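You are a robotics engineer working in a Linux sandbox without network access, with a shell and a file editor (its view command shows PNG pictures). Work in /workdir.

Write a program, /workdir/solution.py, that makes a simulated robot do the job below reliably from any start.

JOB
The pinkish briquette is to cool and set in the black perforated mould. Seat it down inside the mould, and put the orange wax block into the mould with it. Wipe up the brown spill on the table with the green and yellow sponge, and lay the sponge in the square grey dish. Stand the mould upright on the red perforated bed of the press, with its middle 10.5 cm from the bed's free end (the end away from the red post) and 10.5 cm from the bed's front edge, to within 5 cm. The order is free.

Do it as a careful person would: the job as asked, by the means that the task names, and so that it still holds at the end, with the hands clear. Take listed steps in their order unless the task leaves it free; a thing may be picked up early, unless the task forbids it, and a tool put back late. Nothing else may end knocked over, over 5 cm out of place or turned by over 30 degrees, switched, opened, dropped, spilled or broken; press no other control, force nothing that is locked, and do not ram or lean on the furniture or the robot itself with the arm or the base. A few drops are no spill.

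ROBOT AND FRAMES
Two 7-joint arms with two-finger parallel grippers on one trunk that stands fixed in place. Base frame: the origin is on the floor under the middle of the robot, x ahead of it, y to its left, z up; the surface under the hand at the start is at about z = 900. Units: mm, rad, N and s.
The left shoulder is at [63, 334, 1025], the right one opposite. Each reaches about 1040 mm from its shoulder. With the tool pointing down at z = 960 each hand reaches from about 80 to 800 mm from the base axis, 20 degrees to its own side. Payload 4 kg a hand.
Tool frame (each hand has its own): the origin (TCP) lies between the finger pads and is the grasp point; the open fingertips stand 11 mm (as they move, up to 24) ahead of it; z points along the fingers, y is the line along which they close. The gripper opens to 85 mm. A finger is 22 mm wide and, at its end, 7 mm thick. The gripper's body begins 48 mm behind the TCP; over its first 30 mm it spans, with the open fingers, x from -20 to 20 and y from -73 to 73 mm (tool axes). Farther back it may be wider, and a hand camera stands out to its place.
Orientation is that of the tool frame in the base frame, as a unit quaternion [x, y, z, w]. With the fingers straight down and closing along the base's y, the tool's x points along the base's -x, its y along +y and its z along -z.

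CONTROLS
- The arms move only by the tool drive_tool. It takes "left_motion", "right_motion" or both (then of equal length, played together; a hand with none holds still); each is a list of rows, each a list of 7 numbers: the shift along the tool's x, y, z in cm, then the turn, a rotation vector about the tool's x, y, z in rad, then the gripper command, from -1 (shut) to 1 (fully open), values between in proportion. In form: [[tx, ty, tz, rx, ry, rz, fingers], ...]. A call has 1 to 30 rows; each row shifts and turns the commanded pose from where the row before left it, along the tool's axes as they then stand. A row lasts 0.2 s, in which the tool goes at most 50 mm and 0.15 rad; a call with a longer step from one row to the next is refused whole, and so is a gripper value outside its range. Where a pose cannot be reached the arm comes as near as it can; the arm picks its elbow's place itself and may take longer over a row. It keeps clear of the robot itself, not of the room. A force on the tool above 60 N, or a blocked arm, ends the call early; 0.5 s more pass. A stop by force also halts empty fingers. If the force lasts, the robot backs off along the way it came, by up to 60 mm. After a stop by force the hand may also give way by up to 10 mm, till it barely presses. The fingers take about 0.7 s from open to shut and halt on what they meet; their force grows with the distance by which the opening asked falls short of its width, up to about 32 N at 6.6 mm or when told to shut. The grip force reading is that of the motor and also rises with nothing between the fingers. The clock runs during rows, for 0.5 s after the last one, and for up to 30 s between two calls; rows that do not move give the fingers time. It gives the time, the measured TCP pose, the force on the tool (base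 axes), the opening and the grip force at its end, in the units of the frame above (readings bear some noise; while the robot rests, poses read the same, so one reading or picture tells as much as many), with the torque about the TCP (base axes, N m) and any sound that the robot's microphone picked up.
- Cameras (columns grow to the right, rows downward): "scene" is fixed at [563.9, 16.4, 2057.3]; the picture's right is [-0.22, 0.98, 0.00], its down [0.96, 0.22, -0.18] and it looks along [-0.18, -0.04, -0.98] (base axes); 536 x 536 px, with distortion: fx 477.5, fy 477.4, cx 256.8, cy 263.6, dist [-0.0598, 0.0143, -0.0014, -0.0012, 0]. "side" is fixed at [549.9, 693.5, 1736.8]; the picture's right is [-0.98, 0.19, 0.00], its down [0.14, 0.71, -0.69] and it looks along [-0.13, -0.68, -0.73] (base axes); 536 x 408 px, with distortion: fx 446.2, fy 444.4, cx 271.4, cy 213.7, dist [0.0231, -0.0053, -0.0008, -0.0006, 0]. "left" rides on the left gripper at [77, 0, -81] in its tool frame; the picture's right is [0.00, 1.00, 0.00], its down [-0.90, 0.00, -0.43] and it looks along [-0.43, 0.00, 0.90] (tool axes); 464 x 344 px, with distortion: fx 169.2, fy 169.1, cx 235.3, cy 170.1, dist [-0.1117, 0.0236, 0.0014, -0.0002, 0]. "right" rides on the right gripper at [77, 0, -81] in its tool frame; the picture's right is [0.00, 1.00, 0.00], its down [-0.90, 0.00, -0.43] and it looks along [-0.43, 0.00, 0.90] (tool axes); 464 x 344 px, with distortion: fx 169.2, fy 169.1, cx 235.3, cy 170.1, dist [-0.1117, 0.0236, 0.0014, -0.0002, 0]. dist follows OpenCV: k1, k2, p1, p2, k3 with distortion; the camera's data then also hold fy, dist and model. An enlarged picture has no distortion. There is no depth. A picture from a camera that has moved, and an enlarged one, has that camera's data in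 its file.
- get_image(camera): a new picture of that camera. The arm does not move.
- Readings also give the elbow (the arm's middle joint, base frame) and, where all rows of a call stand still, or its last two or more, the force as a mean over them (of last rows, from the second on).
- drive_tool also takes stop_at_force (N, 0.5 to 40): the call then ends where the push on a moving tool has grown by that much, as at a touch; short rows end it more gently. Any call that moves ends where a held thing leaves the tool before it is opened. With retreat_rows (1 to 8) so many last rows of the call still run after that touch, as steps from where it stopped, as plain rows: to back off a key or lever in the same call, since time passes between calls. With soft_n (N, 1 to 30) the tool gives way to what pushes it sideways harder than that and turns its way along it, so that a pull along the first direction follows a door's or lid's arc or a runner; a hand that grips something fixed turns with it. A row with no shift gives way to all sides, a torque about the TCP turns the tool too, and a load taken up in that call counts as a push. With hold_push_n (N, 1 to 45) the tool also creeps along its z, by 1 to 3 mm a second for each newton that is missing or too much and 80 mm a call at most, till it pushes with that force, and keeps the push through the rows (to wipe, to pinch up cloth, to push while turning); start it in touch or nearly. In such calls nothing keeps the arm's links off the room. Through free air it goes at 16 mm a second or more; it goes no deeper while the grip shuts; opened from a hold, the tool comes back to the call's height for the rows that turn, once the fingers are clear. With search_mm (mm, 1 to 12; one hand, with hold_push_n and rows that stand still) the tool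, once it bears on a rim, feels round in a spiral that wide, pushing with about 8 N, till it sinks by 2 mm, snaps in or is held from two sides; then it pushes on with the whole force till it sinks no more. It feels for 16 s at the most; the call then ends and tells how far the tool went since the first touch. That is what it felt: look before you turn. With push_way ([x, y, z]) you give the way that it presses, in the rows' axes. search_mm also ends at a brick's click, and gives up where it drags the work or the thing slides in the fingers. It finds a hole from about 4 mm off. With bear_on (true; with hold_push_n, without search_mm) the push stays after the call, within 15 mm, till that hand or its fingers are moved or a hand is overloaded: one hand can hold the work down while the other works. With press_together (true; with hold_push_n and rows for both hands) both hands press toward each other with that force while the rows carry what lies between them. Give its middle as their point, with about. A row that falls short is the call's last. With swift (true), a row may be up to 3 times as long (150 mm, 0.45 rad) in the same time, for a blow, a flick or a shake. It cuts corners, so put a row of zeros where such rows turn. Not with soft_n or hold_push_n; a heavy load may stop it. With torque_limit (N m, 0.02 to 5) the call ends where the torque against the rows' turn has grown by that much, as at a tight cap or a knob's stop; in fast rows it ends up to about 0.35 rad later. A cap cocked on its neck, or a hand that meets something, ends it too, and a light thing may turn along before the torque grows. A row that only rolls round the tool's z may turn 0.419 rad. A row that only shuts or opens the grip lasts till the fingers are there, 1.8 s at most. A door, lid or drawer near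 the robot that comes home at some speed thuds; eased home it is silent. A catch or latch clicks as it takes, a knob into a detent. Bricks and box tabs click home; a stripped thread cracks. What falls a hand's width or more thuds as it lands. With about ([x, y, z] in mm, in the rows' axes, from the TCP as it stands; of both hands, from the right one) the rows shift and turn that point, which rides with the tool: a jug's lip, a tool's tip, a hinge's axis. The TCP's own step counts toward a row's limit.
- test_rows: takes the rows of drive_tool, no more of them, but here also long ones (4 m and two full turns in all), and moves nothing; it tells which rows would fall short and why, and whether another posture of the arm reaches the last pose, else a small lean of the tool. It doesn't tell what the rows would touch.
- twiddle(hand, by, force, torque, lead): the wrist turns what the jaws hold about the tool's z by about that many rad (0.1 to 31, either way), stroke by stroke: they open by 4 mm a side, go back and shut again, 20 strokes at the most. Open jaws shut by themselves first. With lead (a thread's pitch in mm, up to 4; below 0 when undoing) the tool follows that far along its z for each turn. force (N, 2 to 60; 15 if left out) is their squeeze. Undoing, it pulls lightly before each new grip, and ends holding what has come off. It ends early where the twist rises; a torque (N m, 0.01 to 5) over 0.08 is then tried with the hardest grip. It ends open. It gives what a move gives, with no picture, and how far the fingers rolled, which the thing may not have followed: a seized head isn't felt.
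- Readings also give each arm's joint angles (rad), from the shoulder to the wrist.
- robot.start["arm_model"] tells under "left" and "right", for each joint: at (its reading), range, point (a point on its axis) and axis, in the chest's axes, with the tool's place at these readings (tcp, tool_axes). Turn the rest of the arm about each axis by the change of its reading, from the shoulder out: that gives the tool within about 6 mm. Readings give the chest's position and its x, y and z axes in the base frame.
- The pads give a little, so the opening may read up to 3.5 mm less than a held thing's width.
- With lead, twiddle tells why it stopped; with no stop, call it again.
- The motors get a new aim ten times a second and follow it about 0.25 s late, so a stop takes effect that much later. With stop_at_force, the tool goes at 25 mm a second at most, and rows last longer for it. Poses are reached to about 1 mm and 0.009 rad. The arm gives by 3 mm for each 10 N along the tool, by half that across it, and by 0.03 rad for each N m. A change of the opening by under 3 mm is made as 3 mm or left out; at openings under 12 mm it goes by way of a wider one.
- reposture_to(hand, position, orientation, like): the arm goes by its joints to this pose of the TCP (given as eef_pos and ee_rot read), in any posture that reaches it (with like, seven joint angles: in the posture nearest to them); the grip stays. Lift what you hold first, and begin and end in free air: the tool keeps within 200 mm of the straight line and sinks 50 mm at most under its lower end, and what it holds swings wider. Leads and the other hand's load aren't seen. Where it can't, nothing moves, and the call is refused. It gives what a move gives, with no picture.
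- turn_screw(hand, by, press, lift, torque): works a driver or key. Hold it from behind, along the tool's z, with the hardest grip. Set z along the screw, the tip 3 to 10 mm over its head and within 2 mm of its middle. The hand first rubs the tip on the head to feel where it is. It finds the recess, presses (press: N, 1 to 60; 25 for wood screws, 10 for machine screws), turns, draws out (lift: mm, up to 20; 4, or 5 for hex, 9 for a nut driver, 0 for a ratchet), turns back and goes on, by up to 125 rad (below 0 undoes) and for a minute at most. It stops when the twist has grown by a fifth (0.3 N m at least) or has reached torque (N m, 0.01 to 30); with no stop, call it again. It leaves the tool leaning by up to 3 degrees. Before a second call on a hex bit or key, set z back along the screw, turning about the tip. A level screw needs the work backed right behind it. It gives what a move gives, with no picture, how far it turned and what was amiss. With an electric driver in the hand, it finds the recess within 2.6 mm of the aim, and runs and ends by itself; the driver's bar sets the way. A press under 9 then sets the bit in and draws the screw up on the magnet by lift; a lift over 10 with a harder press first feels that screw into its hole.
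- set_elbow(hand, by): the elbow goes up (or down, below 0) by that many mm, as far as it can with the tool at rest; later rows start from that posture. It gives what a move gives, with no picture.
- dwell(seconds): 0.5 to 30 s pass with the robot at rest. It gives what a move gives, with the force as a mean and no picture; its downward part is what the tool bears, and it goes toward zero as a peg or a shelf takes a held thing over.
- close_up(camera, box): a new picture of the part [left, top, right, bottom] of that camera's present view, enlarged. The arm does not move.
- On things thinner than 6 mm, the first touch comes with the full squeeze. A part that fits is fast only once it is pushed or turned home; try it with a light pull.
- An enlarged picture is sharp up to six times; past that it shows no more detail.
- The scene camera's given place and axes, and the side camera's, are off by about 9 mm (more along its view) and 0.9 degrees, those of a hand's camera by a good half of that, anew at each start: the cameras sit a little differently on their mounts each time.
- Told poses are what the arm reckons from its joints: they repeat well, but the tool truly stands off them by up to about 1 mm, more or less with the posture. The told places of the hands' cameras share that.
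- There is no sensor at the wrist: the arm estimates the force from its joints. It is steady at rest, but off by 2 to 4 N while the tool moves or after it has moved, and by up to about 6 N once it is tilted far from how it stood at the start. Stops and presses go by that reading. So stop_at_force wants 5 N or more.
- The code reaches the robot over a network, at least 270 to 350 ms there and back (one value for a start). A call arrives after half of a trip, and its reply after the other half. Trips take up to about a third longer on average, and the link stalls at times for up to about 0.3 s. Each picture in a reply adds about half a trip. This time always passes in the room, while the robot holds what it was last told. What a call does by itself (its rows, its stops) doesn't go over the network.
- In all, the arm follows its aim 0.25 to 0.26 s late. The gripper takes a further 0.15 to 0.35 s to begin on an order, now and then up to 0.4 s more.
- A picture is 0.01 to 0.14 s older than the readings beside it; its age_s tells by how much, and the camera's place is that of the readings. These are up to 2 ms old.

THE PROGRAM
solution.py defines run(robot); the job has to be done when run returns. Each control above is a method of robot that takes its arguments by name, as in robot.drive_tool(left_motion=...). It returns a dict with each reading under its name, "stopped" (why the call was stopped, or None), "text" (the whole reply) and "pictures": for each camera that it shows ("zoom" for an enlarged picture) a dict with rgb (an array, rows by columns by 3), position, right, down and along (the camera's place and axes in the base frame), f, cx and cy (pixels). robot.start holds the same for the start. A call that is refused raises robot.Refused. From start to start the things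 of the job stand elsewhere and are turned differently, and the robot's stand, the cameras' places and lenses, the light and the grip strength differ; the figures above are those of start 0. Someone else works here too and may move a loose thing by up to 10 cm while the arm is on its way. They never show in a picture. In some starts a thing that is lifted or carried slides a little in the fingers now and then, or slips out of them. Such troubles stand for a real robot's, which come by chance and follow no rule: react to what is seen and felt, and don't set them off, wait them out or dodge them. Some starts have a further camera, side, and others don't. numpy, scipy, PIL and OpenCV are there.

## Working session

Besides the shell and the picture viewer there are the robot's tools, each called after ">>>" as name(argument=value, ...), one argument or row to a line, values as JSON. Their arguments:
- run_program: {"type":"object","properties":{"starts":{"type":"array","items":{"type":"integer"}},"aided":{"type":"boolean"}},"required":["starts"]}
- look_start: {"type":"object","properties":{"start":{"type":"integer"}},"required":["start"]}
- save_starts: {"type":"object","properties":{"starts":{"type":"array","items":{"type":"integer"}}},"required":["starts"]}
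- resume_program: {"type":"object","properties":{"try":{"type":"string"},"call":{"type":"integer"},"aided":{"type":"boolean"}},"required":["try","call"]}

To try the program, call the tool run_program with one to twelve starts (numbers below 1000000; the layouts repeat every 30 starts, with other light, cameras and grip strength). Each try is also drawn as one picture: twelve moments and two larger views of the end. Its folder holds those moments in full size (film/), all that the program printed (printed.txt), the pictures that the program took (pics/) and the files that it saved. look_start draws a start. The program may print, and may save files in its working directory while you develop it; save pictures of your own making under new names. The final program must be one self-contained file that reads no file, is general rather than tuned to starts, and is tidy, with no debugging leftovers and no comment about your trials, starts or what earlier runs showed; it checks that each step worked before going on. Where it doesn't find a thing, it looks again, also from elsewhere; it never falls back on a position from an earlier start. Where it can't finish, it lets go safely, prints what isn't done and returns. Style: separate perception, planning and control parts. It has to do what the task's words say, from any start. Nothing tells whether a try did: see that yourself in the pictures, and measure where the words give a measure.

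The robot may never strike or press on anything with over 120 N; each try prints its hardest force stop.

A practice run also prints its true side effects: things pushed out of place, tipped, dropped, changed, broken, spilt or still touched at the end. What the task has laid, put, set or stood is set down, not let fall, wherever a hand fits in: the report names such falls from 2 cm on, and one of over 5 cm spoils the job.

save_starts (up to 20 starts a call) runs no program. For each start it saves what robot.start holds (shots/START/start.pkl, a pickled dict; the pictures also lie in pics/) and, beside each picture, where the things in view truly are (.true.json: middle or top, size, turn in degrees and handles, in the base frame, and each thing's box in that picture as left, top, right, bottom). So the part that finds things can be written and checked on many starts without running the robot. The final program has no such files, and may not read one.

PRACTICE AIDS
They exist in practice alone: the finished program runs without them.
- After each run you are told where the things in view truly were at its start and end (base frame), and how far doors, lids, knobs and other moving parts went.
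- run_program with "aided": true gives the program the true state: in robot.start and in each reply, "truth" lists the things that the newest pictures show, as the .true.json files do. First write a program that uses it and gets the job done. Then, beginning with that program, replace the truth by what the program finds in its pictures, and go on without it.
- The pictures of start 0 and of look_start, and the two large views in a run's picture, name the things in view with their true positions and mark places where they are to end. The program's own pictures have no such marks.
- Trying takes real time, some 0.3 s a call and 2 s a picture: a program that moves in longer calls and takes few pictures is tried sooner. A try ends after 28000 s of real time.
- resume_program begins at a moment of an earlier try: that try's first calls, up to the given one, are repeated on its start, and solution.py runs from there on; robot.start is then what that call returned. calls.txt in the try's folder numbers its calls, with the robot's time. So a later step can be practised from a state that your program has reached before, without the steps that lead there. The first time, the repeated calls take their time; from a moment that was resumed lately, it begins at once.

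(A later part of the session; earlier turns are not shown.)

>>> run_program(
  starts=[95,96,97,98,99,100,101,102,103,104,105,106],
  aided=true,
)

```text
start 95: the program ran to its end; ended at 474 s after 258 calls; force stops 0; side effects: none; picture: runs/024_start95/film.png
truly, at the start (base frame, mm): wet paper briquette middle [440.0, 320.0, 928.0], turned 0.0 degrees; briquette mould middle [388.0, 63.0, 950.0], turned 167.0 degrees; wax block middle [540.0, 250.0, 911.0], turned -90.0 degrees; sponge middle [389.0, -372.0, 916.0]; clip dish middle [656.0, -423.0, 912.0], turned 6.0 degrees; press loading bed top [730.0, 155.0, 945.0], turned -90.0 degrees; briquette press lever middle [730.0, 90.0, 1324.0], turned to -0.0 degrees (shut 0.0, open 38.0); briquette press ram middle [730.0, -95.0, 1092.0], slid to 0.0 (shut -2.0, open 50.0)
truly, at the end (base frame, mm): wet paper briquette middle [725.0, 173.0, 977.0], turned -90.0 degrees; briquette mould middle [725.0, 154.0, 995.0], turned 90.0 degrees; wax block middle [727.0, 173.0, 1017.0], turned 179.0 degrees; sponge middle [656.0, -422.0, 920.0]; clip dish middle [656.0, -423.0, 912.0], turned 6.0 degrees; press loading bed top [730.0, 155.0, 945.0], turned -90.0 degrees; rubber glove middle [560.0, 513.0, 1028.0], its own corners [[597.0, 567.0, 973.0], [605.0, 469.0, 973.0], [535.0, 480.0, 952.0], [524.0, 558.0, 975.0]], 35% lying open; rubber glove middle [595.0, 642.0, 1026.0], its own corners [[596.0, 695.0, 979.0], [540.0, 617.0, 981.0], [595.0, 589.0, 959.0], [642.0, 654.0, 942.0]], 32% lying open
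truly, parts that move: briquette press lever turns from 0 (shut) to 38 (open) degrees: -0 at the start, -0 to -0 on the way, -0 at the end; briquette press ram slides from -2 (shut) to 50 (open) mm: 0 at the start, 0 to 0 on the way, 0 at the end; wipes tub lid turns from 0 (shut) to 120 (open) degrees: -0 at the start, -0 to -0 on the way, -0 at the end
Setback in 'stand the mould': injected: the held thing left the tool
Setback in 'stand the mould': stopped in row 3 (left hand): the held thing left the tool; the comman

start 96: the program ran to its end; ended at 532 s after 276 calls; force stops 0; side effects: none; picture: runs/024_start96/film.png
truly, at the start (base frame, mm): wet paper briquette middle [302.0, 330.0, 928.0], turned -3.0 degrees; briquette mould middle [400.0, 80.0, 950.0], turned 0.0 degrees; wax block middle [490.0, 250.0, 911.0], turned -90.0 degrees; sponge middle [457.0, -270.0, 916.0]; clip dish middle [631.0, -368.0, 912.0], turned 166.0 degrees; press loading bed top [680.0, 155.0, 945.0], turned -90.0 degrees; briquette press ram middle [680.0, -95.0, 1092.0], slid to 0.0 (shut -2.0, open 50.0); briquette press lever middle [680.0, 90.0, 1324.0], turned to -0.0 degrees (shut 0.0, open 38.0); rubber glove middle [510.0, 513.0, 1028.0], its own corners [[547.0, 567.0, 973.0], [555.0, 469.0, 973.0], [485.0, 480.0, 952.0], [474.0, 558.0, 975.0]], 35% lying open
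truly, at the end (base frame, mm): wet paper briquette middle [677.0, 154.0, 977.0], turned 89.0 degrees; briquette mould middle [677.0, 173.0, 995.0], turned -90.0 degrees; wax block middle [676.0, 152.0, 1017.0], turned 180.0 degrees; sponge middle [631.0, -370.0, 920.0]; clip dish middle [631.0, -368.0, 912.0], turned 166.0 degrees; press loading bed top [680.0, 155.0, 945.0], turned -90.0 degrees; rubber glove middle [510.0, 513.0, 1028.0], its own corners [[547.0, 567.0, 973.0], [555.0, 469.0, 973.0], [485.0, 480.0, 952.0], [474.0, 558.0, 975.0]], 35% lying open; rubber glove middle [545.0, 642.0, 1026.0], its own corners [[546.0, 695.0, 979.0], [490.0, 617.0, 981.0], [545.0, 589.0, 959.0], [592.0, 654.0, 942.0]], 32% lying open; pulp wad middle [615.0, 550.0, 952.0], turned -54.0 degrees; wax marker middle [562.0, -624.0, 913.0], turned -158.0 degrees; pulp wad middle [645.0, 455.0, 952.0], turned -83.0 degrees
truly, parts that move: briquette press ram slides from -2 (shut) to 50 (open) mm: 0 at the start, 0 to 0 on the way, 0 at the end; briquette press lever turns from 0 (shut) to 38 (open) degrees: -0 at the start, -0 to -0 on the way, -0 at the end; wipes tub lid turns from 0 (shut) to 120 (open) degrees: -0 at the start, -0 to -0 on the way, -0 at the end
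Setback in 'stand the mould': injected: the held thing left the tool

start 97: the program ran to its end; ended at 423 s after 242 calls; force stops 0; side effects: none; picture: runs/024_start97/film.png
truly, at the start (base frame, mm): wet paper briquette middle [440.0, 270.0, 928.0], turned 0.0 degrees; briquette mould middle [406.0, 32.0, 950.0], turned 99.0 degrees; wax block middle [540.0, 200.0, 911.0], turned -90.0 degrees; sponge middle [371.0, -318.0, 916.0]; clip dish middle [544.0, -453.0, 912.0], turned -125.0 degrees; press loading bed top [730.0, 105.0, 945.0], turned -90.0 degrees; briquette press ram middle [730.0, -145.0, 1092.0], slid to 0.0 (shut -2.0, open 50.0); briquette press lever middle [730.0, 40.0, 1324.0], turned to -0.0 degrees (shut 0.0, open 38.0); rubber glove middle [560.0, 463.0, 1028.0], its own corners [[597.0, 517.0, 973.0], [605.0, 419.0, 973.0], [535.0, 430.0, 952.0], [524.0, 508.0, 975.0]], 35% lying open
truly, at the end (base frame, mm): wet paper briquette middle [725.0, 121.0, 977.0], turned -91.0 degrees; briquette mould middle [726.0, 103.0, 995.0], turned 89.0 degrees; wax block middle [728.0, 123.0, 1017.0], turned 179.0 degrees; sponge middle [545.0, -455.0, 920.0]; clip dish middle [544.0, -453.0, 912.0], turned -125.0 degrees; press loading bed top [730.0, 105.0, 945.0], turned -90.0 degrees; rubber glove middle [560.0, 463.0, 1028.0], its own corners [[597.0, 517.0, 973.0], [605.0, 419.0, 973.0], [535.0, 430.0, 952.0], [524.0, 508.0, 975.0]], 35% lying open; rubber glove middle [595.0, 592.0, 1026.0], its own corners [[596.0, 645.0, 979.0], [540.0, 567.0, 981.0], [595.0, 539.0, 959.0], [642.0, 604.0, 942.0]], 32% lying open
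truly, parts that move: briquette press ram slides from -2 (shut) to 50 (open) mm: 0 at the start, 0 to 0 on the way, 0 at the end; briquette press lever turns from 0 (shut) to 38 (open) degrees: -0 at the start, -0 to -0 on the way, -0 at the end; wipes tub lid turns from 0 (shut) to 120 (open) degrees: -0 at the start, -0 to -0 on the way, -0 at the end
Setback in 'insert the briquette': injected: the held thing left the tool

start 98: the program ran to its end; ended at 431 s after 236 calls; force stops 0; side effects: none; picture: runs/024_start98/film.png
truly, at the start (base frame, mm): wet paper briquette middle [390.0, 320.0, 928.0], turned 0.0 degrees; briquette mould middle [313.0, 59.0, 950.0], turned 2.0 degrees; wax block middle [490.0, 250.0, 911.0], turned -90.0 degrees; sponge middle [314.0, -291.0, 916.0]; clip dish middle [374.0, -440.0, 912.0], turned 105.0 degrees; press loading bed top [680.0, 155.0, 945.0], turned -90.0 degrees; briquette press lever middle [680.0, 90.0, 1324.0], turned to -0.0 degrees (shut 0.0, open 38.0); briquette press ram middle [680.0, -95.0, 1092.0], slid to 0.0 (shut -2.0, open 50.0); rubber glove middle [510.0, 513.0, 1028.0], its own corners [[547.0, 567.0, 973.0], [555.0, 469.0, 973.0], [485.0, 480.0, 952.0], [474.0, 558.0, 975.0]], 35% lying open
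truly, at the end (base frame, mm): wet paper briquette middle [676.0, 170.0, 977.0], turned -90.0 degrees; briquette mould middle [677.0, 152.0, 995.0], turned 90.0 degrees; wax block middle [679.0, 171.0, 1017.0], turned 180.0 degrees; sponge middle [374.0, -439.0, 920.0]; clip dish middle [374.0, -440.0, 912.0], turned 105.0 degrees; press loading bed top [680.0, 155.0, 945.0], turned -90.0 degrees; rubber glove middle [510.0, 513.0, 1028.0], its own corners [[547.0, 567.0, 973.0], [555.0, 469.0, 973.0], [485.0, 480.0, 952.0], [474.0, 558.0, 975.0]], 35% lying open; rubber glove middle [545.0, 642.0, 1026.0], its own corners [[546.0, 695.0, 979.0], [490.0, 617.0, 981.0], [545.0, 589.0, 959.0], [592.0, 654.0, 942.0]], 32% lying open; pulp wad middle [615.0, 550.0, 952.0], turned -54.0 degrees; wax marker middle [562.0, -624.0, 913.0], turned -158.0 degrees; pulp wad middle [645.0, 455.0, 952.0], turned -83.0 degrees
truly, parts that move: briquette press lever turns from 0 (shut) to 38 (open) degrees: -0 at the start, -0 to -0 on the way, -0 at the end; briquette press ram slides from -2 (shut) to 50 (open) mm: 0 at the start, 0 to 0 on the way, 0 at the end
Setback in 'insert the briquette': injected: the held thing left the tool

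start 99: the program ran to its end; ended at 459 s after 259 calls; force stops 0; side effects: none; picture: runs/024_start99/film.png
truly, at the start (base frame, mm): wet paper briquette middle [490.0, 320.0, 928.0], turned 0.0 degrees; briquette mould middle [427.0, 57.0, 950.0], turned 5.0 degrees; wax block middle [590.0, 250.0, 911.0], turned -90.0 degrees; sponge middle [403.0, -382.0, 916.0]; clip dish middle [622.0, -355.0, 912.0], turned -20.0 degrees; press loading bed top [780.0, 155.0, 945.0], turned -90.0 degrees; briquette press lever middle [780.0, 90.0, 1324.0], turned to -0.0 degrees (shut 0.0, open 38.0)
truly, at the end (base frame, mm): wet paper briquette middle [778.0, 173.0, 977.0], turned -91.0 degrees; briquette mould middle [776.0, 155.0, 995.0], turned 90.0 degrees; wax block middle [779.0, 175.0, 1017.0], turned -180.0 degrees; sponge middle [621.0, -354.0, 920.0]; clip dish middle [622.0, -355.0, 912.0], turned -20.0 degrees; press loading bed top [780.0, 155.0, 945.0], turned -90.0 degrees; rubber glove middle [610.0, 513.0, 1028.0], its own corners [[647.0, 567.0, 973.0], [655.0, 469.0, 973.0], [585.0, 480.0, 952.0], [574.0, 558.0, 975.0]], 35% lying open; rubber glove middle [645.0, 642.0, 1026.0], its own corners [[646.0, 695.0, 979.0], [589.0, 617.0, 981.0], [645.0, 589.0, 959.0], [692.0, 654.0, 942.0]], 32% lying open
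truly, parts that move: briquette press lever turns from 0 (shut) to 38 (open) degrees: -0 at the start, -0 to -0 on the way, -0 at the end; briquette press ram slides from -2 (shut) to 50 (open) mm: 0 at the start, 0 to 0 on the way, 0 at the end; wipes tub lid turns from 0 (shut) to 120 (open) degrees: -0 at the start, -0 to -0 on the way, -0 at the end
Setback in 'insert the briquette': injected: the held thing left the tool

start 100: the program ran to its end; ended at 397 s after 217 calls; force stops 0; side effects: none; picture: runs/024_start100/film.png
truly, at the start (base frame, mm): wet paper briquette middle [440.0, 270.0, 928.0], turned 0.0 degrees; briquette mould middle [457.0, 39.0, 950.0], turned 101.0 degrees; wax block middle [540.0, 200.0, 911.0], turned -90.0 degrees; sponge middle [372.0, -350.0, 916.0]; clip dish middle [504.0, -526.0, 912.0], turned -167.0 degrees; press loading bed top [730.0, 105.0, 945.0], turned -90.0 degrees; briquette press lever middle [730.0, 40.0, 1324.0], turned to -0.0 degrees (shut 0.0, open 38.0); briquette press ram middle [730.0, -145.0, 1092.0], slid to 0.0 (shut -2.0, open 50.0); rubber glove middle [560.0, 463.0, 1028.0], its own corners [[597.0, 517.0, 973.0], [605.0, 419.0, 973.0], [535.0, 430.0, 952.0], [524.0, 508.0, 975.0]], 35% lying open
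truly, at the end (base frame, mm): wet paper briquette middle [727.0, 129.0, 977.0], turned -90.0 degrees; briquette mould middle [728.0, 105.0, 995.0], turned 90.0 degrees; wax block middle [728.0, 125.0, 1017.0], turned -180.0 degrees; sponge middle [506.0, -527.0, 920.0]; clip dish middle [504.0, -526.0, 912.0], turned -167.0 degrees; rubber glove middle [560.0, 463.0, 1028.0], its own corners [[597.0, 517.0, 973.0], [605.0, 419.0, 973.0], [535.0, 430.0, 952.0], [524.0, 508.0, 975.0]], 35% lying open; rubber glove middle [595.0, 592.0, 1026.0], its own corners [[596.0, 645.0, 979.0], [540.0, 567.0, 981.0], [595.0, 539.0, 959.0], [642.0, 604.0, 942.0]], 32% lying open
truly, parts that move: briquette press lever turns from 0 (shut) to 38 (open) degrees: -0 at the start, -0 to -0 on the way, -0 at the end; briquette press ram slides from -2 (shut) to 50 (open) mm: 0 at the start, 0 to 0 on the way, 0 at the end; wipes tub lid turns from 0 (shut) to 120 (open) degrees: -0 at the start, -0 to -0 on the way, -0 at the end
Setback in 'insert the briquette': injected: the held thing left the tool

start 101: the program ran to its end; ended at 479 s after 263 calls; force stops 0; side effects: none; picture: runs/024_start101/film.png
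truly, at the start (base frame, mm): wet paper briquette middle [371.0, 417.0, 928.0], turned 13.0 degrees; briquette mould middle [450.0, 80.0, 950.0], turned 0.0 degrees; wax block middle [540.0, 250.0, 911.0], turned -90.0 degrees; sponge middle [420.0, -427.0, 916.0]; clip dish middle [665.0, -375.0, 912.0], turned 58.0 degrees; press loading bed top [730.0, 155.0, 945.0], turned -90.0 degrees; briquette press ram middle [730.0, -95.0, 1092.0], slid to 0.0 (shut -2.0, open 50.0); briquette press lever middle [730.0, 90.0, 1324.0], turned to -0.0 degrees (shut 0.0, open 38.0)
truly, at the end (base frame, mm): wet paper briquette middle [727.0, 151.0, 977.0], turned 90.0 degrees; briquette mould middle [726.0, 173.0, 995.0], turned -90.0 degrees; wax block middle [726.0, 152.0, 1017.0], turned 180.0 degrees; sponge middle [662.0, -374.0, 920.0]; clip dish middle [665.0, -375.0, 912.0], turned 58.0 degrees; press loading bed top [730.0, 155.0, 945.0], turned -90.0 degrees; rubber glove middle [560.0, 513.0, 1028.0], its own corners [[597.0, 567.0, 973.0], [605.0, 469.0, 973.0], [535.0, 480.0, 952.0], [524.0, 558.0, 975.0]], 35% lying open; rubber glove middle [595.0, 642.0, 1026.0], its own corners [[596.0, 695.0, 979.0], [540.0, 617.0, 981.0], [595.0, 589.0, 959.0], [642.0, 654.0, 942.0]], 32% lying open
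truly, parts that move: briquette press ram slides from -2 (shut) to 50 (open) mm: 0 at the start, 0 to 0 on the way, 0 at the end; briquette press lever turns from 0 (shut) to 38 (open) degrees: -0 at the start, -0 to -0 on the way, -0 at the end; wipes tub lid turns from 0 (shut) to 120 (open) degrees: -0 at the start, -0 to -0 on the way, -0 at the end
Setback in 'add the wax': injected: the held thing left the tool

start 102: the program ran to its end; ended at 492 s after 270 calls; force stops 0; side effects: none; picture: runs/024_start102/film.png
truly, at the start (base frame, mm): wet paper briquette middle [402.0, 291.0, 928.0], turned -178.0 degrees; briquette mould middle [520.0, 80.0, 950.0], turned -178.0 degrees; wax block middle [590.0, 250.0, 911.0], turned -90.0 degrees; sponge middle [479.0, -398.0, 916.0]; clip dish middle [720.0, -380.0, 912.0], turned -121.0 degrees; press loading bed top [780.0, 155.0, 945.0], turned -90.0 degrees; briquette press ram middle [780.0, -95.0, 1092.0], slid to 0.0 (shut -2.0, open 50.0)
truly, at the end (base frame, mm): wet paper briquette middle [777.0, 150.0, 977.0], turned 90.0 degrees; briquette mould middle [775.0, 172.0, 995.0], turned -91.0 degrees; wax block middle [776.0, 151.0, 1017.0], turned 179.0 degrees; sponge middle [719.0, -380.0, 920.0]; clip dish middle [720.0, -380.0, 912.0], turned -121.0 degrees; press loading bed top [780.0, 155.0, 945.0], turned -90.0 degrees; rubber glove middle [610.0, 513.0, 1028.0], its own corners [[647.0, 567.0, 973.0], [655.0, 469.0, 973.0], [585.0, 480.0, 952.0], [574.0, 558.0, 975.0]], 35% lying open; rubber glove middle [645.0, 642.0, 1026.0], its own corners [[646.0, 695.0, 979.0], [589.0, 617.0, 981.0], [645.0, 589.0, 959.0], [692.0, 654.0, 942.0]], 32% lying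 open
truly, parts that move: briquette press ram slides from -2 (shut) to 50 (open) mm: 0 at the start, 0 to 0 on the way, 0 at the end; briquette press lever turns from 0 (shut) to 38 (open) degrees: -0 at the start, -0 to -0 on the way, -0 at the end; wipes tub lid turns from 0 (shut) to 120 (open) degrees: -0 at the start, -0 to -0 on the way, -0 at the end
Setback in 'stand the mould': stopped in row 3 (left hand): the held thing left the tool; the comman
Setback in 'add the wax': injected: the held thing left the tool

start 103: the program ran to its end; ended at 427 s after 243 calls; force stops 0; side effects: none; picture: runs/024_start103/film.png
truly, at the start (base frame, mm): wet paper briquette middle [343.0, 317.0, 928.0], turned 156.0 degrees; briquette mould middle [406.0, 79.0, 950.0], turned -85.0 degrees; wax block middle [540.0, 300.0, 911.0], turned -90.0 degrees; sponge middle [339.0, -266.0, 916.0]; clip dish middle [666.0, -352.0, 912.0], turned -25.0 degrees; press loading bed top [730.0, 205.0, 945.0], turned -90.0 degrees; briquette press ram middle [730.0, -45.0, 1092.0], slid to 0.0 (shut -2.0, open 50.0); briquette press lever middle [730.0, 140.0, 1324.0], turned to -0.0 degrees (shut 0.0, open 38.0)
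truly, at the end (base frame, mm): 
truly, parts that move: briquette press ram slides from -2 (shut) to 50 (open) mm: 0 at the start, 0 to 0 on the way, 0 at the end; briquette press lever turns from 0 (shut) to 38 (open) degrees: -0 at the start, -0 to -0 on the way, -0 at the end
Setback in 'add the wax': injected: the held thing left the tool

start 104: the program ran to its end; ended at 495 s after 255 calls; force stops 0; side effects: none; picture: runs/024_start104/film.png
truly, at the start (base frame, mm): wet paper briquette middle [341.0, 403.0, 928.0], turned 15.0 degrees; briquette mould middle [427.0, 131.0, 950.0], turned -1.0 degrees; wax block middle [540.0, 300.0, 911.0], turned -90.0 degrees; sponge middle [531.0, -276.0, 916.0]; clip dish middle [538.0, -419.0, 912.0], turned 25.0 degrees; press loading bed top [730.0, 205.0, 945.0], turned -90.0 degrees; briquette press lever middle [730.0, 140.0, 1324.0], turned to -0.0 degrees (shut 0.0, open 38.0); rubber glove middle [560.0, 563.0, 1028.0], its own corners [[597.0, 617.0, 973.0], [605.0, 519.0, 973.0], [535.0, 530.0, 952.0], [524.0, 608.0, 975.0]], 35% lying open; briquette press ram middle [730.0, -45.0, 1092.0], slid to 0.0 (shut -2.0, open 50.0)
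truly, at the end (base frame, mm): wet paper briquette middle [727.0, 202.0, 977.0], turned 90.0 degrees; briquette mould middle [726.0, 223.0, 995.0], turned -90.0 degrees; wax block middle [724.0, 203.0, 1017.0], turned 180.0 degrees; sponge middle [537.0, -421.0, 920.0]; clip dish middle [538.0, -419.0, 912.0], turned 25.0 degrees; rubber glove middle [560.0, 563.0, 1028.0], its own corners [[597.0, 617.0, 973.0], [605.0, 519.0, 973.0], [535.0, 530.0, 952.0], [524.0, 608.0, 975.0]], 35% lying open; rubber glove middle [595.0, 692.0, 1026.0], its own corners [[596.0, 745.0, 979.0], [540.0, 667.0, 981.0], [595.0, 639.0, 959.0], [642.0, 704.0, 942.0]], 32% lying open
truly, parts that move: briquette press lever turns from 0 (shut) to 38 (open) degrees: -0 at the start, -0 to -0 on the way, -0 at the end; briquette press ram slides from -2 (shut) to 50 (open) mm: 0 at the start, 0 to 0 on the way, 0 at the end; wipes tub lid turns from 0 (shut) to 120 (open) degrees: -0 at the start, -0 to -0 on the way, -0 at the end
Setback in 'wipe the spill': injected: the held thing left the tool

start 105: the program ran to its end; ended at 420 s after 234 calls; force stops 0; side effects: none; picture: runs/024_start105/film.png
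truly, at the start (base frame, mm): wet paper briquette middle [369.0, 399.0, 928.0], turned -170.0 degrees; briquette mould middle [435.0, 157.0, 950.0], turned 93.0 degrees; wax block middle [540.0, 300.0, 911.0], turned -90.0 degrees; sponge middle [391.0, -287.0, 916.0]; clip dish middle [609.0, -415.0, 912.0], turned -125.0 degrees; press loading bed top [730.0, 205.0, 945.0], turned -90.0 degrees; briquette press ram middle [730.0, -45.0, 1092.0], slid to 0.0 (shut -2.0, open 50.0); briquette press lever middle [730.0, 140.0, 1324.0], turned to -0.0 degrees (shut 0.0, open 38.0)
truly, at the end (base frame, mm): wet paper briquette middle [725.0, 221.0, 977.0], turned -91.0 degrees; briquette mould middle [726.0, 202.0, 995.0], turned 90.0 degrees; wax block middle [727.0, 222.0, 1017.0], turned 180.0 degrees; sponge middle [609.0, -413.0, 920.0]; clip dish middle [609.0, -415.0, 912.0], turned -125.0 degrees; press loading bed top [730.0, 205.0, 945.0], turned -90.0 degrees; rubber glove middle [560.0, 563.0, 1028.0], its own corners [[597.0, 617.0, 973.0], [605.0, 519.0, 973.0], [535.0, 530.0, 952.0], [524.0, 608.0, 975.0]], 35% lying open; rubber glove middle [595.0, 692.0, 1026.0], its own corners [[596.0, 745.0, 979.0], [540.0, 667.0, 981.0], [595.0, 639.0, 959.0], [642.0, 704.0, 942.0]], 32% lying open
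truly, parts that move: briquette press ram slides from -2 (shut) to 50 (open) mm: 0 at the start, 0 to 0 on the way, 0 at the end; briquette press lever turns from 0 (shut) to 38 (open) degrees: -0 at the start, -0 to -0 on the way, -0 at the end; wipes tub lid turns from 0 (shut) to 120 (open) degrees: -0 at the start, -0 to -0 on the way, -0 at the end
Setback in 'wipe the spill': injected: the held thing left the tool

start 106: the program ran to its end; ended at 495 s after 283 calls; force stops 0; side effects: none; picture: runs/024_start106/film.png
truly, at the start (base frame, mm): wet paper briquette middle [490.0, 320.0, 928.0], turned 0.0 degrees; briquette mould middle [500.0, 80.0, 950.0], turned 0.0 degrees; wax block middle [590.0, 250.0, 911.0], turned -90.0 degrees; sponge middle [527.0, -274.0, 916.0]; clip dish middle [724.0, -367.0, 912.0], turned -57.0 degrees; press loading bed top [780.0, 155.0, 945.0], turned -90.0 degrees; briquette press ram middle [780.0, -95.0, 1092.0], slid to 0.0 (shut -2.0, open 50.0); briquette press lever middle [780.0, 90.0, 1324.0], turned to -0.0 degrees (shut 0.0, open 38.0)
truly, at the end (base frame, mm): wet paper briquette middle [756.0, 139.0, 977.0], turned -91.0 degrees; briquette mould middle [756.0, 118.0, 995.0], turned 90.0 degrees; wax block middle [756.0, 132.0, 1017.0], turned 178.0 degrees; sponge middle [723.0, -369.0, 920.0]; clip dish middle [724.0, -367.0, 912.0], turned -57.0 degrees; press loading bed top [780.0, 155.0, 945.0], turned -90.0 degrees; rubber glove middle [610.0, 513.0, 1028.0], its own corners [[647.0, 567.0, 973.0], [655.0, 469.0, 973.0], [585.0, 480.0, 952.0], [574.0, 558.0, 975.0]], 35% lying open; rubber glove middle [645.0, 642.0, 1026.0], its own corners [[646.0,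 695.0, 979.0], [589.0, 617.0, 981.0], [645.0, 589.0, 959.0], [692.0, 654.0, 942.0]], 32% lying open
truly, parts that move: briquette press ram slides from -2 (shut) to 50 (open) mm: 0 at the start, 0 to 0 on the way, 0 at the end; briquette press lever turns from 0 (shut) to 38 (open) degrees: -0 at the start, -0 to -0 on the way, -0 at the end
Setback in 'stand the mould': stopped in row 1 (left hand): the held thing left the tool; the comman
```

```bash
cd /workdir; for s in 95 102 106; do echo == $s; grep -B6 -A3 -E 'PRINT.*row' runs/024_start$s/log.txt | cut -c1-150; done; grep -E 'INJECT|^> (stand|insert|seat|add|wipe|lay)|< find mould' runs/024_start106/log.txt | cut -c1-120
```

```text
== 95
   #67 t=124 l rows 18 {'stop_at_force': 8} p [414.9 174.3 974.8] h 25 F [-1.0, -2.1, -0.6] open 39.8 0.0 q [ 0.8  0.2  0.   2.1  0.7  0.8 -1.7] 
   #68 t=126 l rows 2  p [414.9 174.5 975. ] h 25 F [-0.2, -0.8, -1.5] open 3.9 37.4 q [ 0.8  0.2  0.   2.1  0.7  0.8 -1.7] 
   #69 t=127 l rows 2  p [414.9 174.5 975. ] h 25 F [0.0, -0.6, -1.6] open 3.9 36.8 q [ 0.8  0.2  0.   2.1  0.7  0.8 -1.7] 
   #70 t=128 l rows 2  p [414.7 174.7 998.7] h 25 F [-2.7, -0.6, -9.4] open 3.9 37.3 q [ 0.8  0.1  0.   2.   0.6  0.9 -1.6] 
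> set_down 
   #71 t=130 l rows 3  p [ 414.2  174.5 1057.8] h 25 F [-0.5, -2.8, -2.8] open 0.0 32.4 q [ 0.8  0.   0.   1.9  0.6  1.  -1.5] STOP stopped in row 3 (
PRINT Setback in 'stand the mould': stopped in row 3 (left hand): the held thing left the tool; the commanded pose is now the measured one
> recover 
   #72 t=131 l rows 2  p [ 414.2  174.5 1057.7] h 25 F [-0.8, -2.4, -1.2] open 0.0 32.3 q [ 0.8  0.   0.   1.9  0.6  1.  -1.5] 
   #73 t=133 l rows 2  p [ 414.2  174.5 1057.7] h 25 F [-0.9, -2.3, -1.2] open 19.9 0.0 q [ 0.8  0.   0.   1.9  0.6  1.  -1.5] 
== 102
   #47 t=99 l rows 18 {'stop_at_force': 8} p [451.3  75.6 975.3] h -88 F [2.0, 0.3, -0.2] open 40.3 0.1 q [-0.5  0.7 -1.2  1.8  0.3  0.8  0.8] 
   #48 t=101 l rows 2  p [452.8  76.  975.5] h -88 F [3.8, 0.0, -0.4] open 4.1 18.9 q [-0.5  0.7 -1.2  1.8  0.3  0.8  0.8] 
   #49 t=102 l rows 2  p [452.7  76.  975.5] h -88 F [3.8, 0.0, -0.4] open 4.1 19.2 q [-0.5  0.7 -1.2  1.8  0.3  0.8  0.8] 
   #50 t=103 l rows 2  p [451.4  76.7 999.4] h -88 F [0.7, 1.1, -9.0] open 4.1 19.1 q [-0.6  0.7 -1.3  1.8  0.2  0.9  0.8] 
> set_down 
   #51 t=105 l rows 3  p [ 451.2   76.4 1057.2] h -88 F [0.6, 0.9, 0.3] open 0.0 16.5 q [-0.6  0.6 -1.4  1.7  0.2  1.   0.8] STOP stopped in row 3 (le
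PRINT Setback in 'stand the mould': stopped in row 3 (left hand): the held thing left the tool; the commanded pose is now the measured one
> recover 
   #52 t=106 l rows 2  p [ 451.2   76.3 1057.2] h -88 F [0.6, 0.7, 0.2] open 0.0 15.7 q [-0.6  0.6 -1.4  1.7  0.2  1.   0.8] 
   #53 t=108 l rows 2  p [ 451.2   76.3 1057.2] h -88 F [0.6, 0.8, 0.2] open 20.0 0.1 q [-0.6  0.6 -1.4  1.7  0.2  1.   0.8] 
== 106
   #166 t=298 l rows 2  p [ 776.4  220.6 1032.5] h -0 F [-0.7, -3.3, 2.8] open 4.1 28.2 q [-0.1  0.7 -0.6  1.1  0.6  1.  -0.5] 
   #167 t=299 l rows 1  p [ 775.5  221.7 1034.6] h 0 F [-2.4, -2.8, -12.1] open 4.1 28.4 q [-0.   0.7 -0.5  1.   0.6  1.  -0.5] 
   #168 t=300 l rows 1 {'stop_at_force': 12.0} p [ 779.   220.9 1037.6] h -0 F [0.2, -2.2, -16.6] open 4.1 28.6 q [-0.   0.7 -0.5  1.   0.6  1.  -0.5]
> set_down 
   #169 t=301 l rows 2  p [ 777.2  217.7 1100.9] h -0 F [-1.4, -1.2, 2.2] open 0.0 13.9 q [-0.1  0.7 -0.6  0.9  0.6  1.1 -0.4] 
   #170 t=302 l rows 2 {'stop_at_force': 12.0} p [ 776.9  220.4 1084.3] h -0 F [0.6, 0.2, 1.6] open 0.0 21.7 q [-0.1  0.7 -0.6  0.9  0.6  1.1 -0.4] ST
PRINT Setback in 'stand the mould': stopped in row 1 (left hand): the held thing left the tool; the commanded pose is now the measured one
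> recover 
   #171 t=303 l rows 2  p [ 776.9  220.4 1084.2] h -0 F [0.5, 0.4, 1.5] open 0.0 21.6 q [-0.1  0.7 -0.6  0.9  0.6  1.1 -0.4] 
   #172 t=305 l rows 2  p [ 776.8  220.4 1084.2] h -0 F [0.5, 0.3, 1.5] open 20.0 0.0 q [-0.1  0.7 -0.6  0.9  0.6  1.1 -0.4] 
INJECT plan ('full', 'g', (-20, -35, 0))
> stand_the_mould 
< find mould mould [518.8  81.  950. ] yaw 90.1 ERR [1.  1.2 0. ] 0.1 tilt 0
< find mould mould [774.9 173.5 995. ] yaw -179.9 ERR [2.1 0.5 0. ] 0.1 tilt 0
> insert_the_briquette 
< find mould mould [774.7 173.5 995. ] yaw -179.6 ERR [1.3 0.5 0. ] 0.4 tilt 0
> seat_the_briquette 
< find mould mould [775.1 173.9 995. ] yaw -179.9 ERR [0.9 0.1 0. ] 0.1 tilt 0
> add_the_wax 
INJECT goal shift
< find mould mould [775.3 173.8 995. ] yaw -179.9 ERR [0.7 0.2 0. ] 0.1 tilt 0
> stand_the_mould 
< find mould mould [775.2 173.8 995. ] yaw -179.9 ERR [0.8 0.2 0. ] 0.1 tilt 0
< find mould mould [775.8 176.2 995. ] yaw 179.0 ERR [0.5 0.8 0. ] 0.0 tilt 0
> stand_the_mould 
< find mould mould [775.4 175.9 995. ] yaw 178.9 ERR [1.  1.1 0. ] -0.1 tilt 0
< find mould mould [755.8 137.7 995. ] yaw 179.6 ERR [0.2 0.3 0. ] -0.4 tilt 0
> wipe_the_spill 
> lay_the_sponge_in_the_dish 
< find mould mould [755.8 137.9 995. ] yaw 179.7 ERR [0.2 0.1 0. ] -0.3 tilt 0
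```

View /workdir/runs/024_start103/film.png

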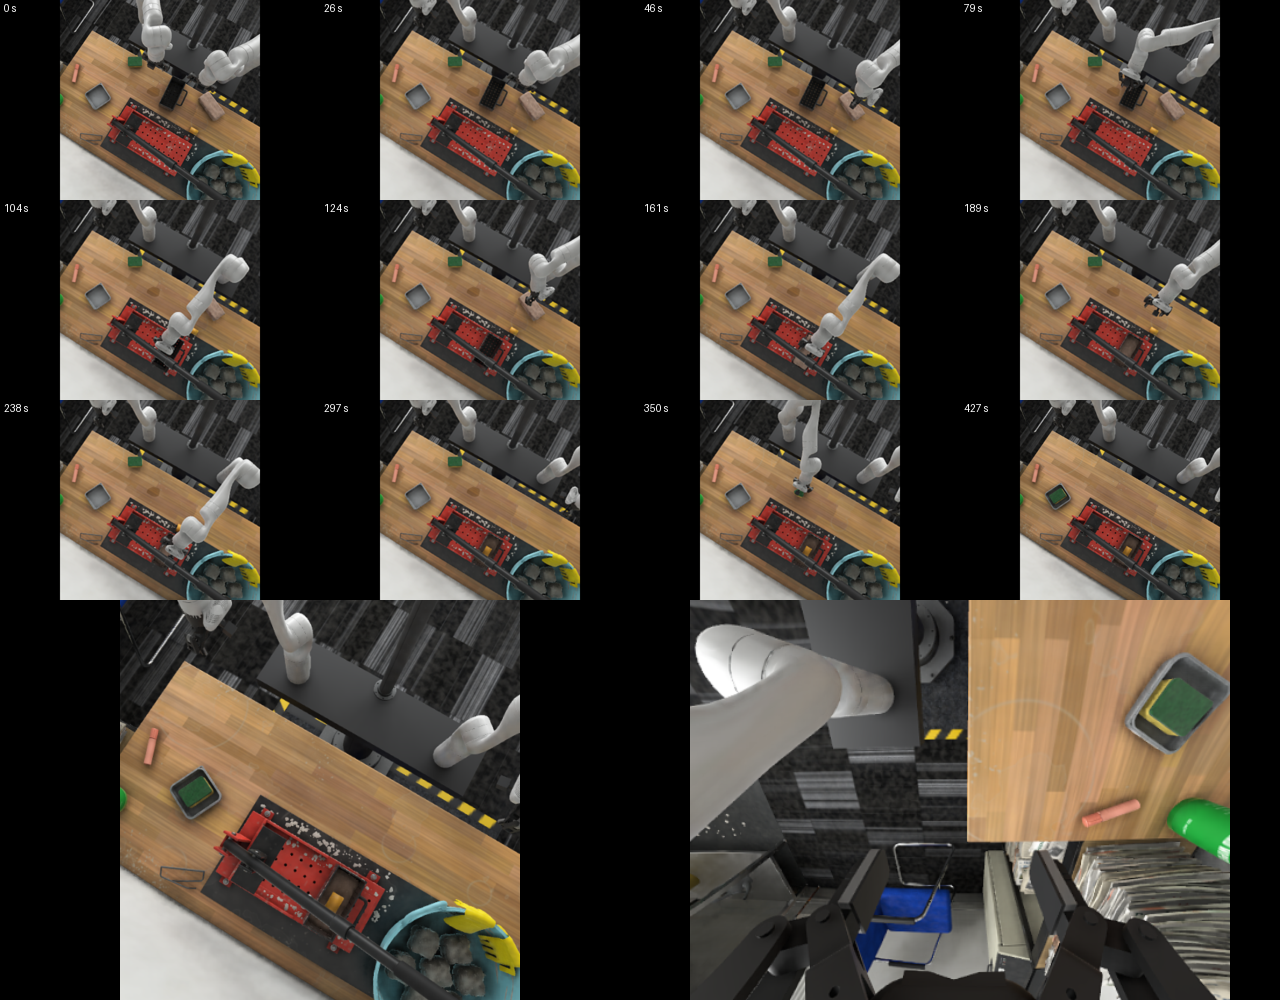

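```bash
cd /workdir; grep -E '^   #[0-9]+ t=|UNWIND|^> inspect|>>' runs/024_start103/log.txt | tail -32 | cut -c1-150; grep -E ' r rows' runs/024_start103/log.txt | sed -n '10,13p' | cut -c1-150; ls runs/024_start103 runs/024_start103/film | head -40
```

```text
   #207 t=362 r rows 6  p [ 571.3 -306.5 1025.3] h -24 F [0.8, -0.2, 0.5] open 44.9 5.6 q [ 0.6  0.4  0.7  1.5 -0.2  1.1 -0.3] 
   #208 t=364 r rows 2  p [ 570.8 -306.7 1025.6] h -24 F [0.0, -0.1, -0.6] open 44.9 7.0 q [ 0.6  0.4  0.7  1.5 -0.2  1.1 -0.3] 
   #210 t=366 r rows 5  p [ 663.7 -352.1 1025. ] h -24 F [-0.1, 0.1, 0.5] open 44.9 6.1 q [ 0.3  0.6  0.6  1.1 -0.3  1.3 -0.2] 
   #211 t=369 r rows 3 {'stop_at_force': 12.0} p [ 663.3 -351.9  979.9] h -25 F [-2.2, -1.0, -0.1] open 44.9 6.1 q [ 0.4  0.7  0.7  1.3 -0.4  1.1 -0.2
   #212 t=370 r rows 2  p [ 663.5 -352.   980.4] h -25 F [-2.1, -0.7, 0.2] open 44.9 5.2 q [ 0.4  0.7  0.7  1.3 -0.4  1.1 -0.2] 
   #214 t=371 r rows 1  p [ 664.2 -353.   977.9] h -25 F [-1.4, -2.1, -0.2] open 44.9 5.6 q [ 0.4  0.7  0.7  1.3 -0.4  1.1 -0.2] 
   #215 t=375 r rows 18 {'stop_at_force': 5} p [ 662.8 -352.2  936.6] h -25 F [-1.4, -0.8, 2.0] open 45.2 7.0 q [ 0.3  0.7  0.6  1.3 -0.4  1.  -0.1] S
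   #216 t=377 r rows 2  p [ 663.1 -352.4  935.8] h -25 F [-1.8, -0.5, -0.1] open 72.4 0.1 q [ 0.3  0.7  0.6  1.3 -0.4  1.  -0.1] 
   #217 t=378 r rows 1  p [ 662.7 -351.7  974.9] h -25 F [-0.5, -1.0, 0.8] open 72.4 0.0 q [ 0.3  0.7  0.6  1.3 -0.4  1.1 -0.2] 
   #218 t=379 r rows 2  p [ 662.8 -352.   975.2] h -25 F [-0.5, -0.4, 0.9] open 85.2 0.1 q [ 0.3  0.7  0.6  1.3 -0.4  1.1 -0.2] 
> inspect_table 
   #219 t=381 r rows 3  p [ 661.8 -351.8 1079.9] h -25 F [-1.1, -1.2, -1.0] open 85.2 0.0 q [ 0.3  0.6  0.7  1.  -0.3  1.4 -0.2] 
   #220 t=383 r rows 6  p [ 454.8 -351.3 1079.4] h -25 F [-0.3, -0.4, -1.2] open 85.2 0.1 q [ 0.7  0.1  0.7  1.7  0.1  1.2 -0.4] 
   #221 t=386 r rows 8  p [ 417.   -55.6 1080.8] h 0 F [-1.0, -1.8, -3.8] open 85.2 0.0 q [ 1.1  0.2  0.4  1.6  0.2  1.1 -0.8] 
   #222 t=388 r rows 2  p [ 416.2  -54.7 1081.2] h 0 F [0.8, 0.2, -1.9] open 85.2 0.1 q [ 1.1  0.2  0.4  1.6  0.2  1.1 -0.8] 
   #224 t=391 r rows 8  p [ 455.  -340.7 1079.2] h -25 F [-1.4, -1.0, 0.7] open 85.2 0.1 q [ 0.8 -0.1  0.6  1.9  0.4  1.  -0.8] 
   #225 t=394 r rows 5  p [ 640.4 -342.  1081.2] h -25 F [-1.4, -0.1, 0.5] open 85.2 0.0 q [ 0.5  0.4  0.7  1.4 -0.1  1.  -0.3] 
   #226 t=397 r rows 2 {'stop_at_force': 12.0} p [ 640.8 -342.  1034.1] h -25 F [-3.0, 1.2, -1.1] open 85.2 0.3 q [ 0.5  0.4  0.7  1.5 -0.1  0.9 -0.3]
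   #227 t=399 r rows 2  p [ 642.2 -342.5 1033.4] h -25 F [-3.5, 0.2, -1.6] open 85.2 0.0 q [ 0.5  0.5  0.7  1.5 -0.1  0.9 -0.3] 
   #229 t=400 r rows 2  p [ 642.2 -342.3 1033.5] h -25 F [-3.2, -0.1, -1.5] open 85.2 0.1 q [ 0.5  0.5  0.7  1.5 -0.1  0.9 -0.3] 
   #231 t=402 r rows 2  p [ 641.9 -341.7 1080.6] h -25 F [-2.8, -2.6, 0.2] open 85.2 0.0 q [ 0.5  0.4  0.7  1.4 -0.1  1.  -0.3] 
   #232 t=404 r rows 5  p [ 454.9 -340.9 1079.5] h -24 F [-1.8, 0.4, -0.3] open 85.2 0.0 q [ 0.8 -0.1  0.6  1.9  0.4  1.  -0.8] 
   #233 t=408 r rows 16  p [ 279.5 -449.7 1081.1] h 90 F [-0.6, 0.9, 0.3] open 85.2 0.1 q [ 1.3 -0.7  0.9  1.9  0.6  1.7  1.1] 
   #234 t=410 r rows 3  p [ 280.  -449.9 1199.8] h 90 F [-1.0, 1.5, -1.0] open 85.2 0.0 q [ 1.2 -0.5  0.9  1.5  0.4  2.   1.3] 
> inspect_press 
   #235 t=413 l rows 13  p [ 458.3  204.4 1108.3] h -0 F [-1.7, -0.4, 0.8] open 85.2 0.1 q [ 0.6 -0.   0.1  1.8  0.2  1.  -0.5] 
   #236 t=415 l rows 7  p [ 699.4  204.2 1110.8] h -0 F [-0.7, -1.3, 0.2] open 85.2 0.1 q [ 0.3  0.5  0.1  1.   0.1  1.2 -0.2] 
   #237 t=416 l rows 2  p [ 699.2  203.9 1110.7] h -0 F [-1.1, -0.8, 0.1] open 85.2 0.0 q [ 0.3  0.5  0.1  1.   0.1  1.2 -0.2] 
   #239 t=418 l rows 2  p [ 699.2  203.9 1110.6] h -0 F [-1.2, -0.7, 0.0] open 85.2 0.1 q [ 0.3  0.5  0.1  1.   0.1  1.2 -0.2] 
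   #241 t=421 l rows 7  p [ 456.6  204.5 1110.3] h -0 F [-1.2, -0.5, 0.4] open 85.2 0.1 q [ 0.4 -0.  -0.   1.8  0.2  1.  -0.5] 
   #242 t=425 l rows 13  p [ 280.4  450.2 1111.4] h 270 F [-0.5, -1.2, -0.2] open 85.2 0.0 q [ 0.7 -0.3  0.9  1.8  0.2  1.6  1.7] 
   #243 t=427 l rows 3  p [ 280.7  449.4 1200.2] h 270 F [-1.2, -0.7, 0.6] open 85.2 0.1 q [ 0.7 -0.3  0.8  1.5  0.2  1.8  1.7] 
   #15 t=23 r rows 2  p [ 420.6 -190.9 1180. ] h 10 F [-1.9, -1.7, -1.3] open 85.2 0.0 q [ 1.2 -0.2  0.5  1.7  0.4  1.2 -0.6] 
   #17 t=26 r rows 12  p [ 279.  -449.2 1200.4] h 90 F [-0.9, 0.6, -0.9] open 85.2 0.1 q [ 1.4 -0.6  0.8  1.5  0.5  2.   1.1] 
   #172 t=302 r rows 13  p [ 416.1  -54.5 1079.5] h -1 F [-1.8, -0.6, -0.5] open 85.2 0.0 q [ 1.2  0.2  0.5  1.7  0.2  1.1 -0.8] 
   #173 t=304 r rows 2  p [ 415.8  -54.8 1080. ] h -0 F [-1.3, -0.8, -0.5] open 85.2 0.0 q [ 1.2  0.2  0.5  1.7  0.2  1.1 -0.8] 
runs/024_start103:
calls.txt
film
film.png
log.txt
pics
printed.txt
rec2.pkl
solution.py

runs/024_start103/film:
00_0s.png
01_26s.png
02_46s.png
03_79s.png
04_104s.png
05_124s.png
06_161s.png
07_189s.png
08_238s.png
09_297s.png
10_350s.png
11_427s.png
```

```bash
cd /workdir; grep -E '^   #(16[2-9]|17[0-1]|18[3-9]|19[0-9]) t=|>>' runs/024_start106/log.txt | cut -c1-190; grep -E '^   #(4[5-9]|5[0-9]) t=' runs/024_start106/log.txt | cut -c1-190
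```

```text
   #162 t=291 l rows 1  p [ 776.4  220.1 1053.2] h -0 F [-1.9, -1.5, -0.3] open 40.3 0.0 q [-0.1  0.7 -0.6  1.   0.6  1.  -0.5] 
   #163 t=292 l rows 1  p [ 776.1  222.5 1054.2] h 1 F [0.7, -1.4, 1.1] open 40.3 0.0 q [-0.1  0.7 -0.6  1.   0.6  1.  -0.5] 
   #164 t=294 l rows 9 {'stop_at_force': 8} p [ 775.8  221.7 1030.9] h 0 F [-0.9, -0.6, 0.8] open 40.3 0.0 q [-0.1  0.7 -0.6  1.1  0.6  1.  -0.5] STOP stopped in row 9 (left hand): the force
   #165 t=296 l rows 2  p [ 776.4  220.5 1032.6] h -0 F [-0.3, -3.4, 2.5] open 4.1 27.9 q [-0.1  0.7 -0.6  1.1  0.6  1.  -0.5] 
   #166 t=298 l rows 2  p [ 776.4  220.6 1032.5] h -0 F [-0.7, -3.3, 2.8] open 4.1 28.2 q [-0.1  0.7 -0.6  1.1  0.6  1.  -0.5] 
   #167 t=299 l rows 1  p [ 775.5  221.7 1034.6] h 0 F [-2.4, -2.8, -12.1] open 4.1 28.4 q [-0.   0.7 -0.5  1.   0.6  1.  -0.5] 
   #168 t=300 l rows 1 {'stop_at_force': 12.0} p [ 779.   220.9 1037.6] h -0 F [0.2, -2.2, -16.6] open 4.1 28.6 q [-0.   0.7 -0.5  1.   0.6  1.  -0.5] 
   #169 t=301 l rows 2  p [ 777.2  217.7 1100.9] h -0 F [-1.4, -1.2, 2.2] open 0.0 13.9 q [-0.1  0.7 -0.6  0.9  0.6  1.1 -0.4] 
   #170 t=302 l rows 2 {'stop_at_force': 12.0} p [ 776.9  220.4 1084.3] h -0 F [0.6, 0.2, 1.6] open 0.0 21.7 q [-0.1  0.7 -0.6  0.9  0.6  1.1 -0.4] STOP stopped in row 1 (left hand): the hel
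   #171 t=303 l rows 2  p [ 776.9  220.4 1084.2] h -0 F [0.5, 0.4, 1.5] open 0.0 21.6 q [-0.1  0.7 -0.6  0.9  0.6  1.1 -0.4] 
   #183 t=322 l rows 1 {'stop_at_force': 12.0} p [ 777.1  223.2 1090. ] h -1 F [-0.4, -1.4, 0.3] open 40.3 0.1 q [-0.   0.7 -0.5  0.9  0.5  1.1 -0.4] 
   #184 t=323 l rows 2  p [ 777.4  222.5 1090.1] h -1 F [-0.3, -1.4, 0.3] open 40.3 0.1 q [-0.   0.7 -0.5  0.9  0.5  1.1 -0.4] 
   #186 t=324 l rows 1  p [ 778.1  221.5 1091.1] h -1 F [-1.7, -1.9, -0.4] open 40.3 0.0 q [-0.   0.7 -0.5  0.9  0.5  1.1 -0.4] 
   #187 t=329 l rows 18 {'stop_at_force': 8} p [ 777.1  221.8 1031. ] h -1 F [-1.2, -1.0, 0.6] open 40.3 0.0 q [-0.1  0.7 -0.5  1.   0.6  1.  -0.5] STOP stopped in row 18 (left hand): the fo
   #188 t=331 l rows 2  p [ 776.9  222.2 1032.5] h -1 F [0.2, -0.3, 2.1] open 4.1 27.7 q [-0.1  0.7 -0.5  1.   0.6  1.  -0.5] 
   #189 t=332 l rows 2  p [ 776.9  222.2 1032.5] h -1 F [0.6, 0.2, 2.6] open 4.1 27.6 q [-0.1  0.7 -0.5  1.   0.6  1.  -0.5] 
   #190 t=333 l rows 1  p [ 777.   221.2 1034.4] h -1 F [-0.5, -0.4, -12.4] open 4.1 28.1 q [-0.1  0.7 -0.5  1.   0.6  1.  -0.5] 
   #191 t=334 l rows 1 {'stop_at_force': 12.0} p [ 779.1  223.1 1039.7] h -1 F [-2.3, -1.2, -16.4] open 4.1 28.3 q [-0.1  0.7 -0.5  1.   0.6  1.  -0.5] 
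   #192 t=336 l rows 2  p [ 778.1  222.4 1067.7] h -1 F [-0.9, -0.3, -16.2] open 4.3 28.5 q [-0.1  0.7 -0.6  0.9  0.6  1.1 -0.4] 
   #193 t=337 l rows 2  p [ 755.4  186.7 1083.3] h -0 F [-1.4, 0.0, -13.6] open 4.3 28.3 q [ 0.   0.7 -0.5  1.   0.6  1.1 -0.5] 
   #194 t=339 l rows 1 {'stop_at_force': 12.0} p [ 755.   182.6 1075.9] h 0 F [-0.4, -1.0, -15.3] open 4.3 28.1 q [ 0.   0.7 -0.5  1.   0.6  1.1 -0.5] 
   #195 t=340 l rows 1  p [ 755.9  186.9 1070.3] h -0 F [-0.5, 0.4, -14.8] open 4.3 28.3 q [ 0.   0.7 -0.5  1.   0.6  1.  -0.5] 
   #196 t=341 l rows 1  p [ 755.4  184.5 1071.5] h -0 F [-0.3, 0.6, -15.2] open 4.3 28.4 q [ 0.   0.7 -0.5  1.   0.6  1.1 -0.5] 
   #197 t=345 l rows 17 {'stop_at_force': 12} p [ 756.   184.4 1032.8] h -0 F [0.0, 0.4, -7.0] open 4.1 27.7 q [ 0.   0.7 -0.5  1.1  0.6  0.9 -0.6] STOP stopped in row 15 (left hand): the fo
   #198 t=348 l rows 2  p [ 755.7  184.5 1032. ] h -0 F [-1.0, -1.2, 3.8] open 24.9 0.4 q [ 0.   0.7 -0.5  1.1  0.6  0.9 -0.6] 
   #199 t=349 l rows 2  p [ 755.6  183.3 1089.1] h 0 F [0.0, -0.6, -0.5] open 24.9 0.1 q [ 0.   0.7 -0.5  1.   0.6  1.1 -0.5] 
   #45 t=88 l rows 2  p [ 564.9   79.8 1110. ] h -90 F [-0.2, 0.2, -0.8] open 40.3 0.1 q [-0.3  0.8 -1.2  1.1  0.3  1.4  0.9] 
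   #46 t=92 l rows 2 {'stop_at_force': 12.0} p [ 564.8   79.6 1045.4] h -90 F [0.1, 1.3, 0.8] open 40.3 0.0 q [-0.4  0.8 -1.2  1.3  0.3  1.2  0.9] 
   #47 t=93 l rows 2  p [ 564.6   79.4 1045.9] h -90 F [0.1, 1.3, 0.8] open 40.3 0.1 q [-0.4  0.8 -1.2  1.3  0.3  1.2  0.9] 
   #49 t=94 l rows 1  p [ 564.6   79.4 1045.8] h -90 F [0.1, 1.2, 0.8] open 40.3 0.1 q [-0.4  0.8 -1.2  1.3  0.3  1.2  0.9] 
   #50 t=99 l rows 18 {'stop_at_force': 8} p [564.9  80.  974.3] h -90 F [-0.4, 0.2, 1.3] open 40.3 0.0 q [-0.4  0.9 -1.2  1.4  0.4  1.   0.9] 
   #51 t=101 l rows 2  p [565.5  79.5 974.8] h 270 F [1.7, -0.5, 1.0] open 4.1 28.1 q [-0.4  0.9 -1.2  1.4  0.4  1.   0.9] 
   #52 t=102 l rows 2  p [565.5  79.5 974.8] h 270 F [2.1, -0.5, 1.2] open 4.1 28.0 q [-0.4  0.9 -1.2  1.4  0.4  1.   0.9] 
   #53 t=103 l rows 2  p [563.7  80.2 998.8] h 270 F [0.4, 0.0, -9.7] open 4.1 28.1 q [-0.4  0.9 -1.2  1.4  0.4  1.1  0.9] 
   #54 t=105 l rows 3  p [ 564.8   80.5 1057.9] h 270 F [0.7, 0.4, -9.3] open 4.1 28.4 q [-0.4  0.8 -1.2  1.2  0.3  1.2  0.9] 
   #55 t=106 l rows 3  p [ 506.1   80.5 1056. ] h 270 F [-0.1, 0.7, -9.5] open 4.1 27.6 q [-0.5  0.7 -1.3  1.5  0.3  1.1  0.9] 
   #56 t=110 l rows 12  p [ 505.   220.5 1057.6] h -0 F [-0.8, 0.0, -8.3] open 4.1 27.5 q [-0.3  0.1 -0.8  1.9  0.4  0.8 -0.6] 
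   #57 t=114 l rows 13  p [ 775.6  220.8 1061.1] h 0 F [-0.3, -0.2, -9.8] open 4.1 27.5 q [-0.1  0.7 -0.6  1.   0.6  1.  -0.5] 
   #58 t=115 l rows 1  p [ 775.1  220.4 1060.5] h -0 F [-1.1, 0.1, -8.1] open 4.1 28.1 q [-0.1  0.7 -0.6  1.   0.6  1.1 -0.5] 
   #59 t=118 l rows 17 {'stop_at_force': 12} p [ 775.9  219.9 1019.8] h -0 F [0.4, 0.4, -4.5] open 4.1 28.4 q [-0.1  0.7 -0.6  1.1  0.6  0.9 -0.5] STOP stopped in row 14 (left hand): the for
```

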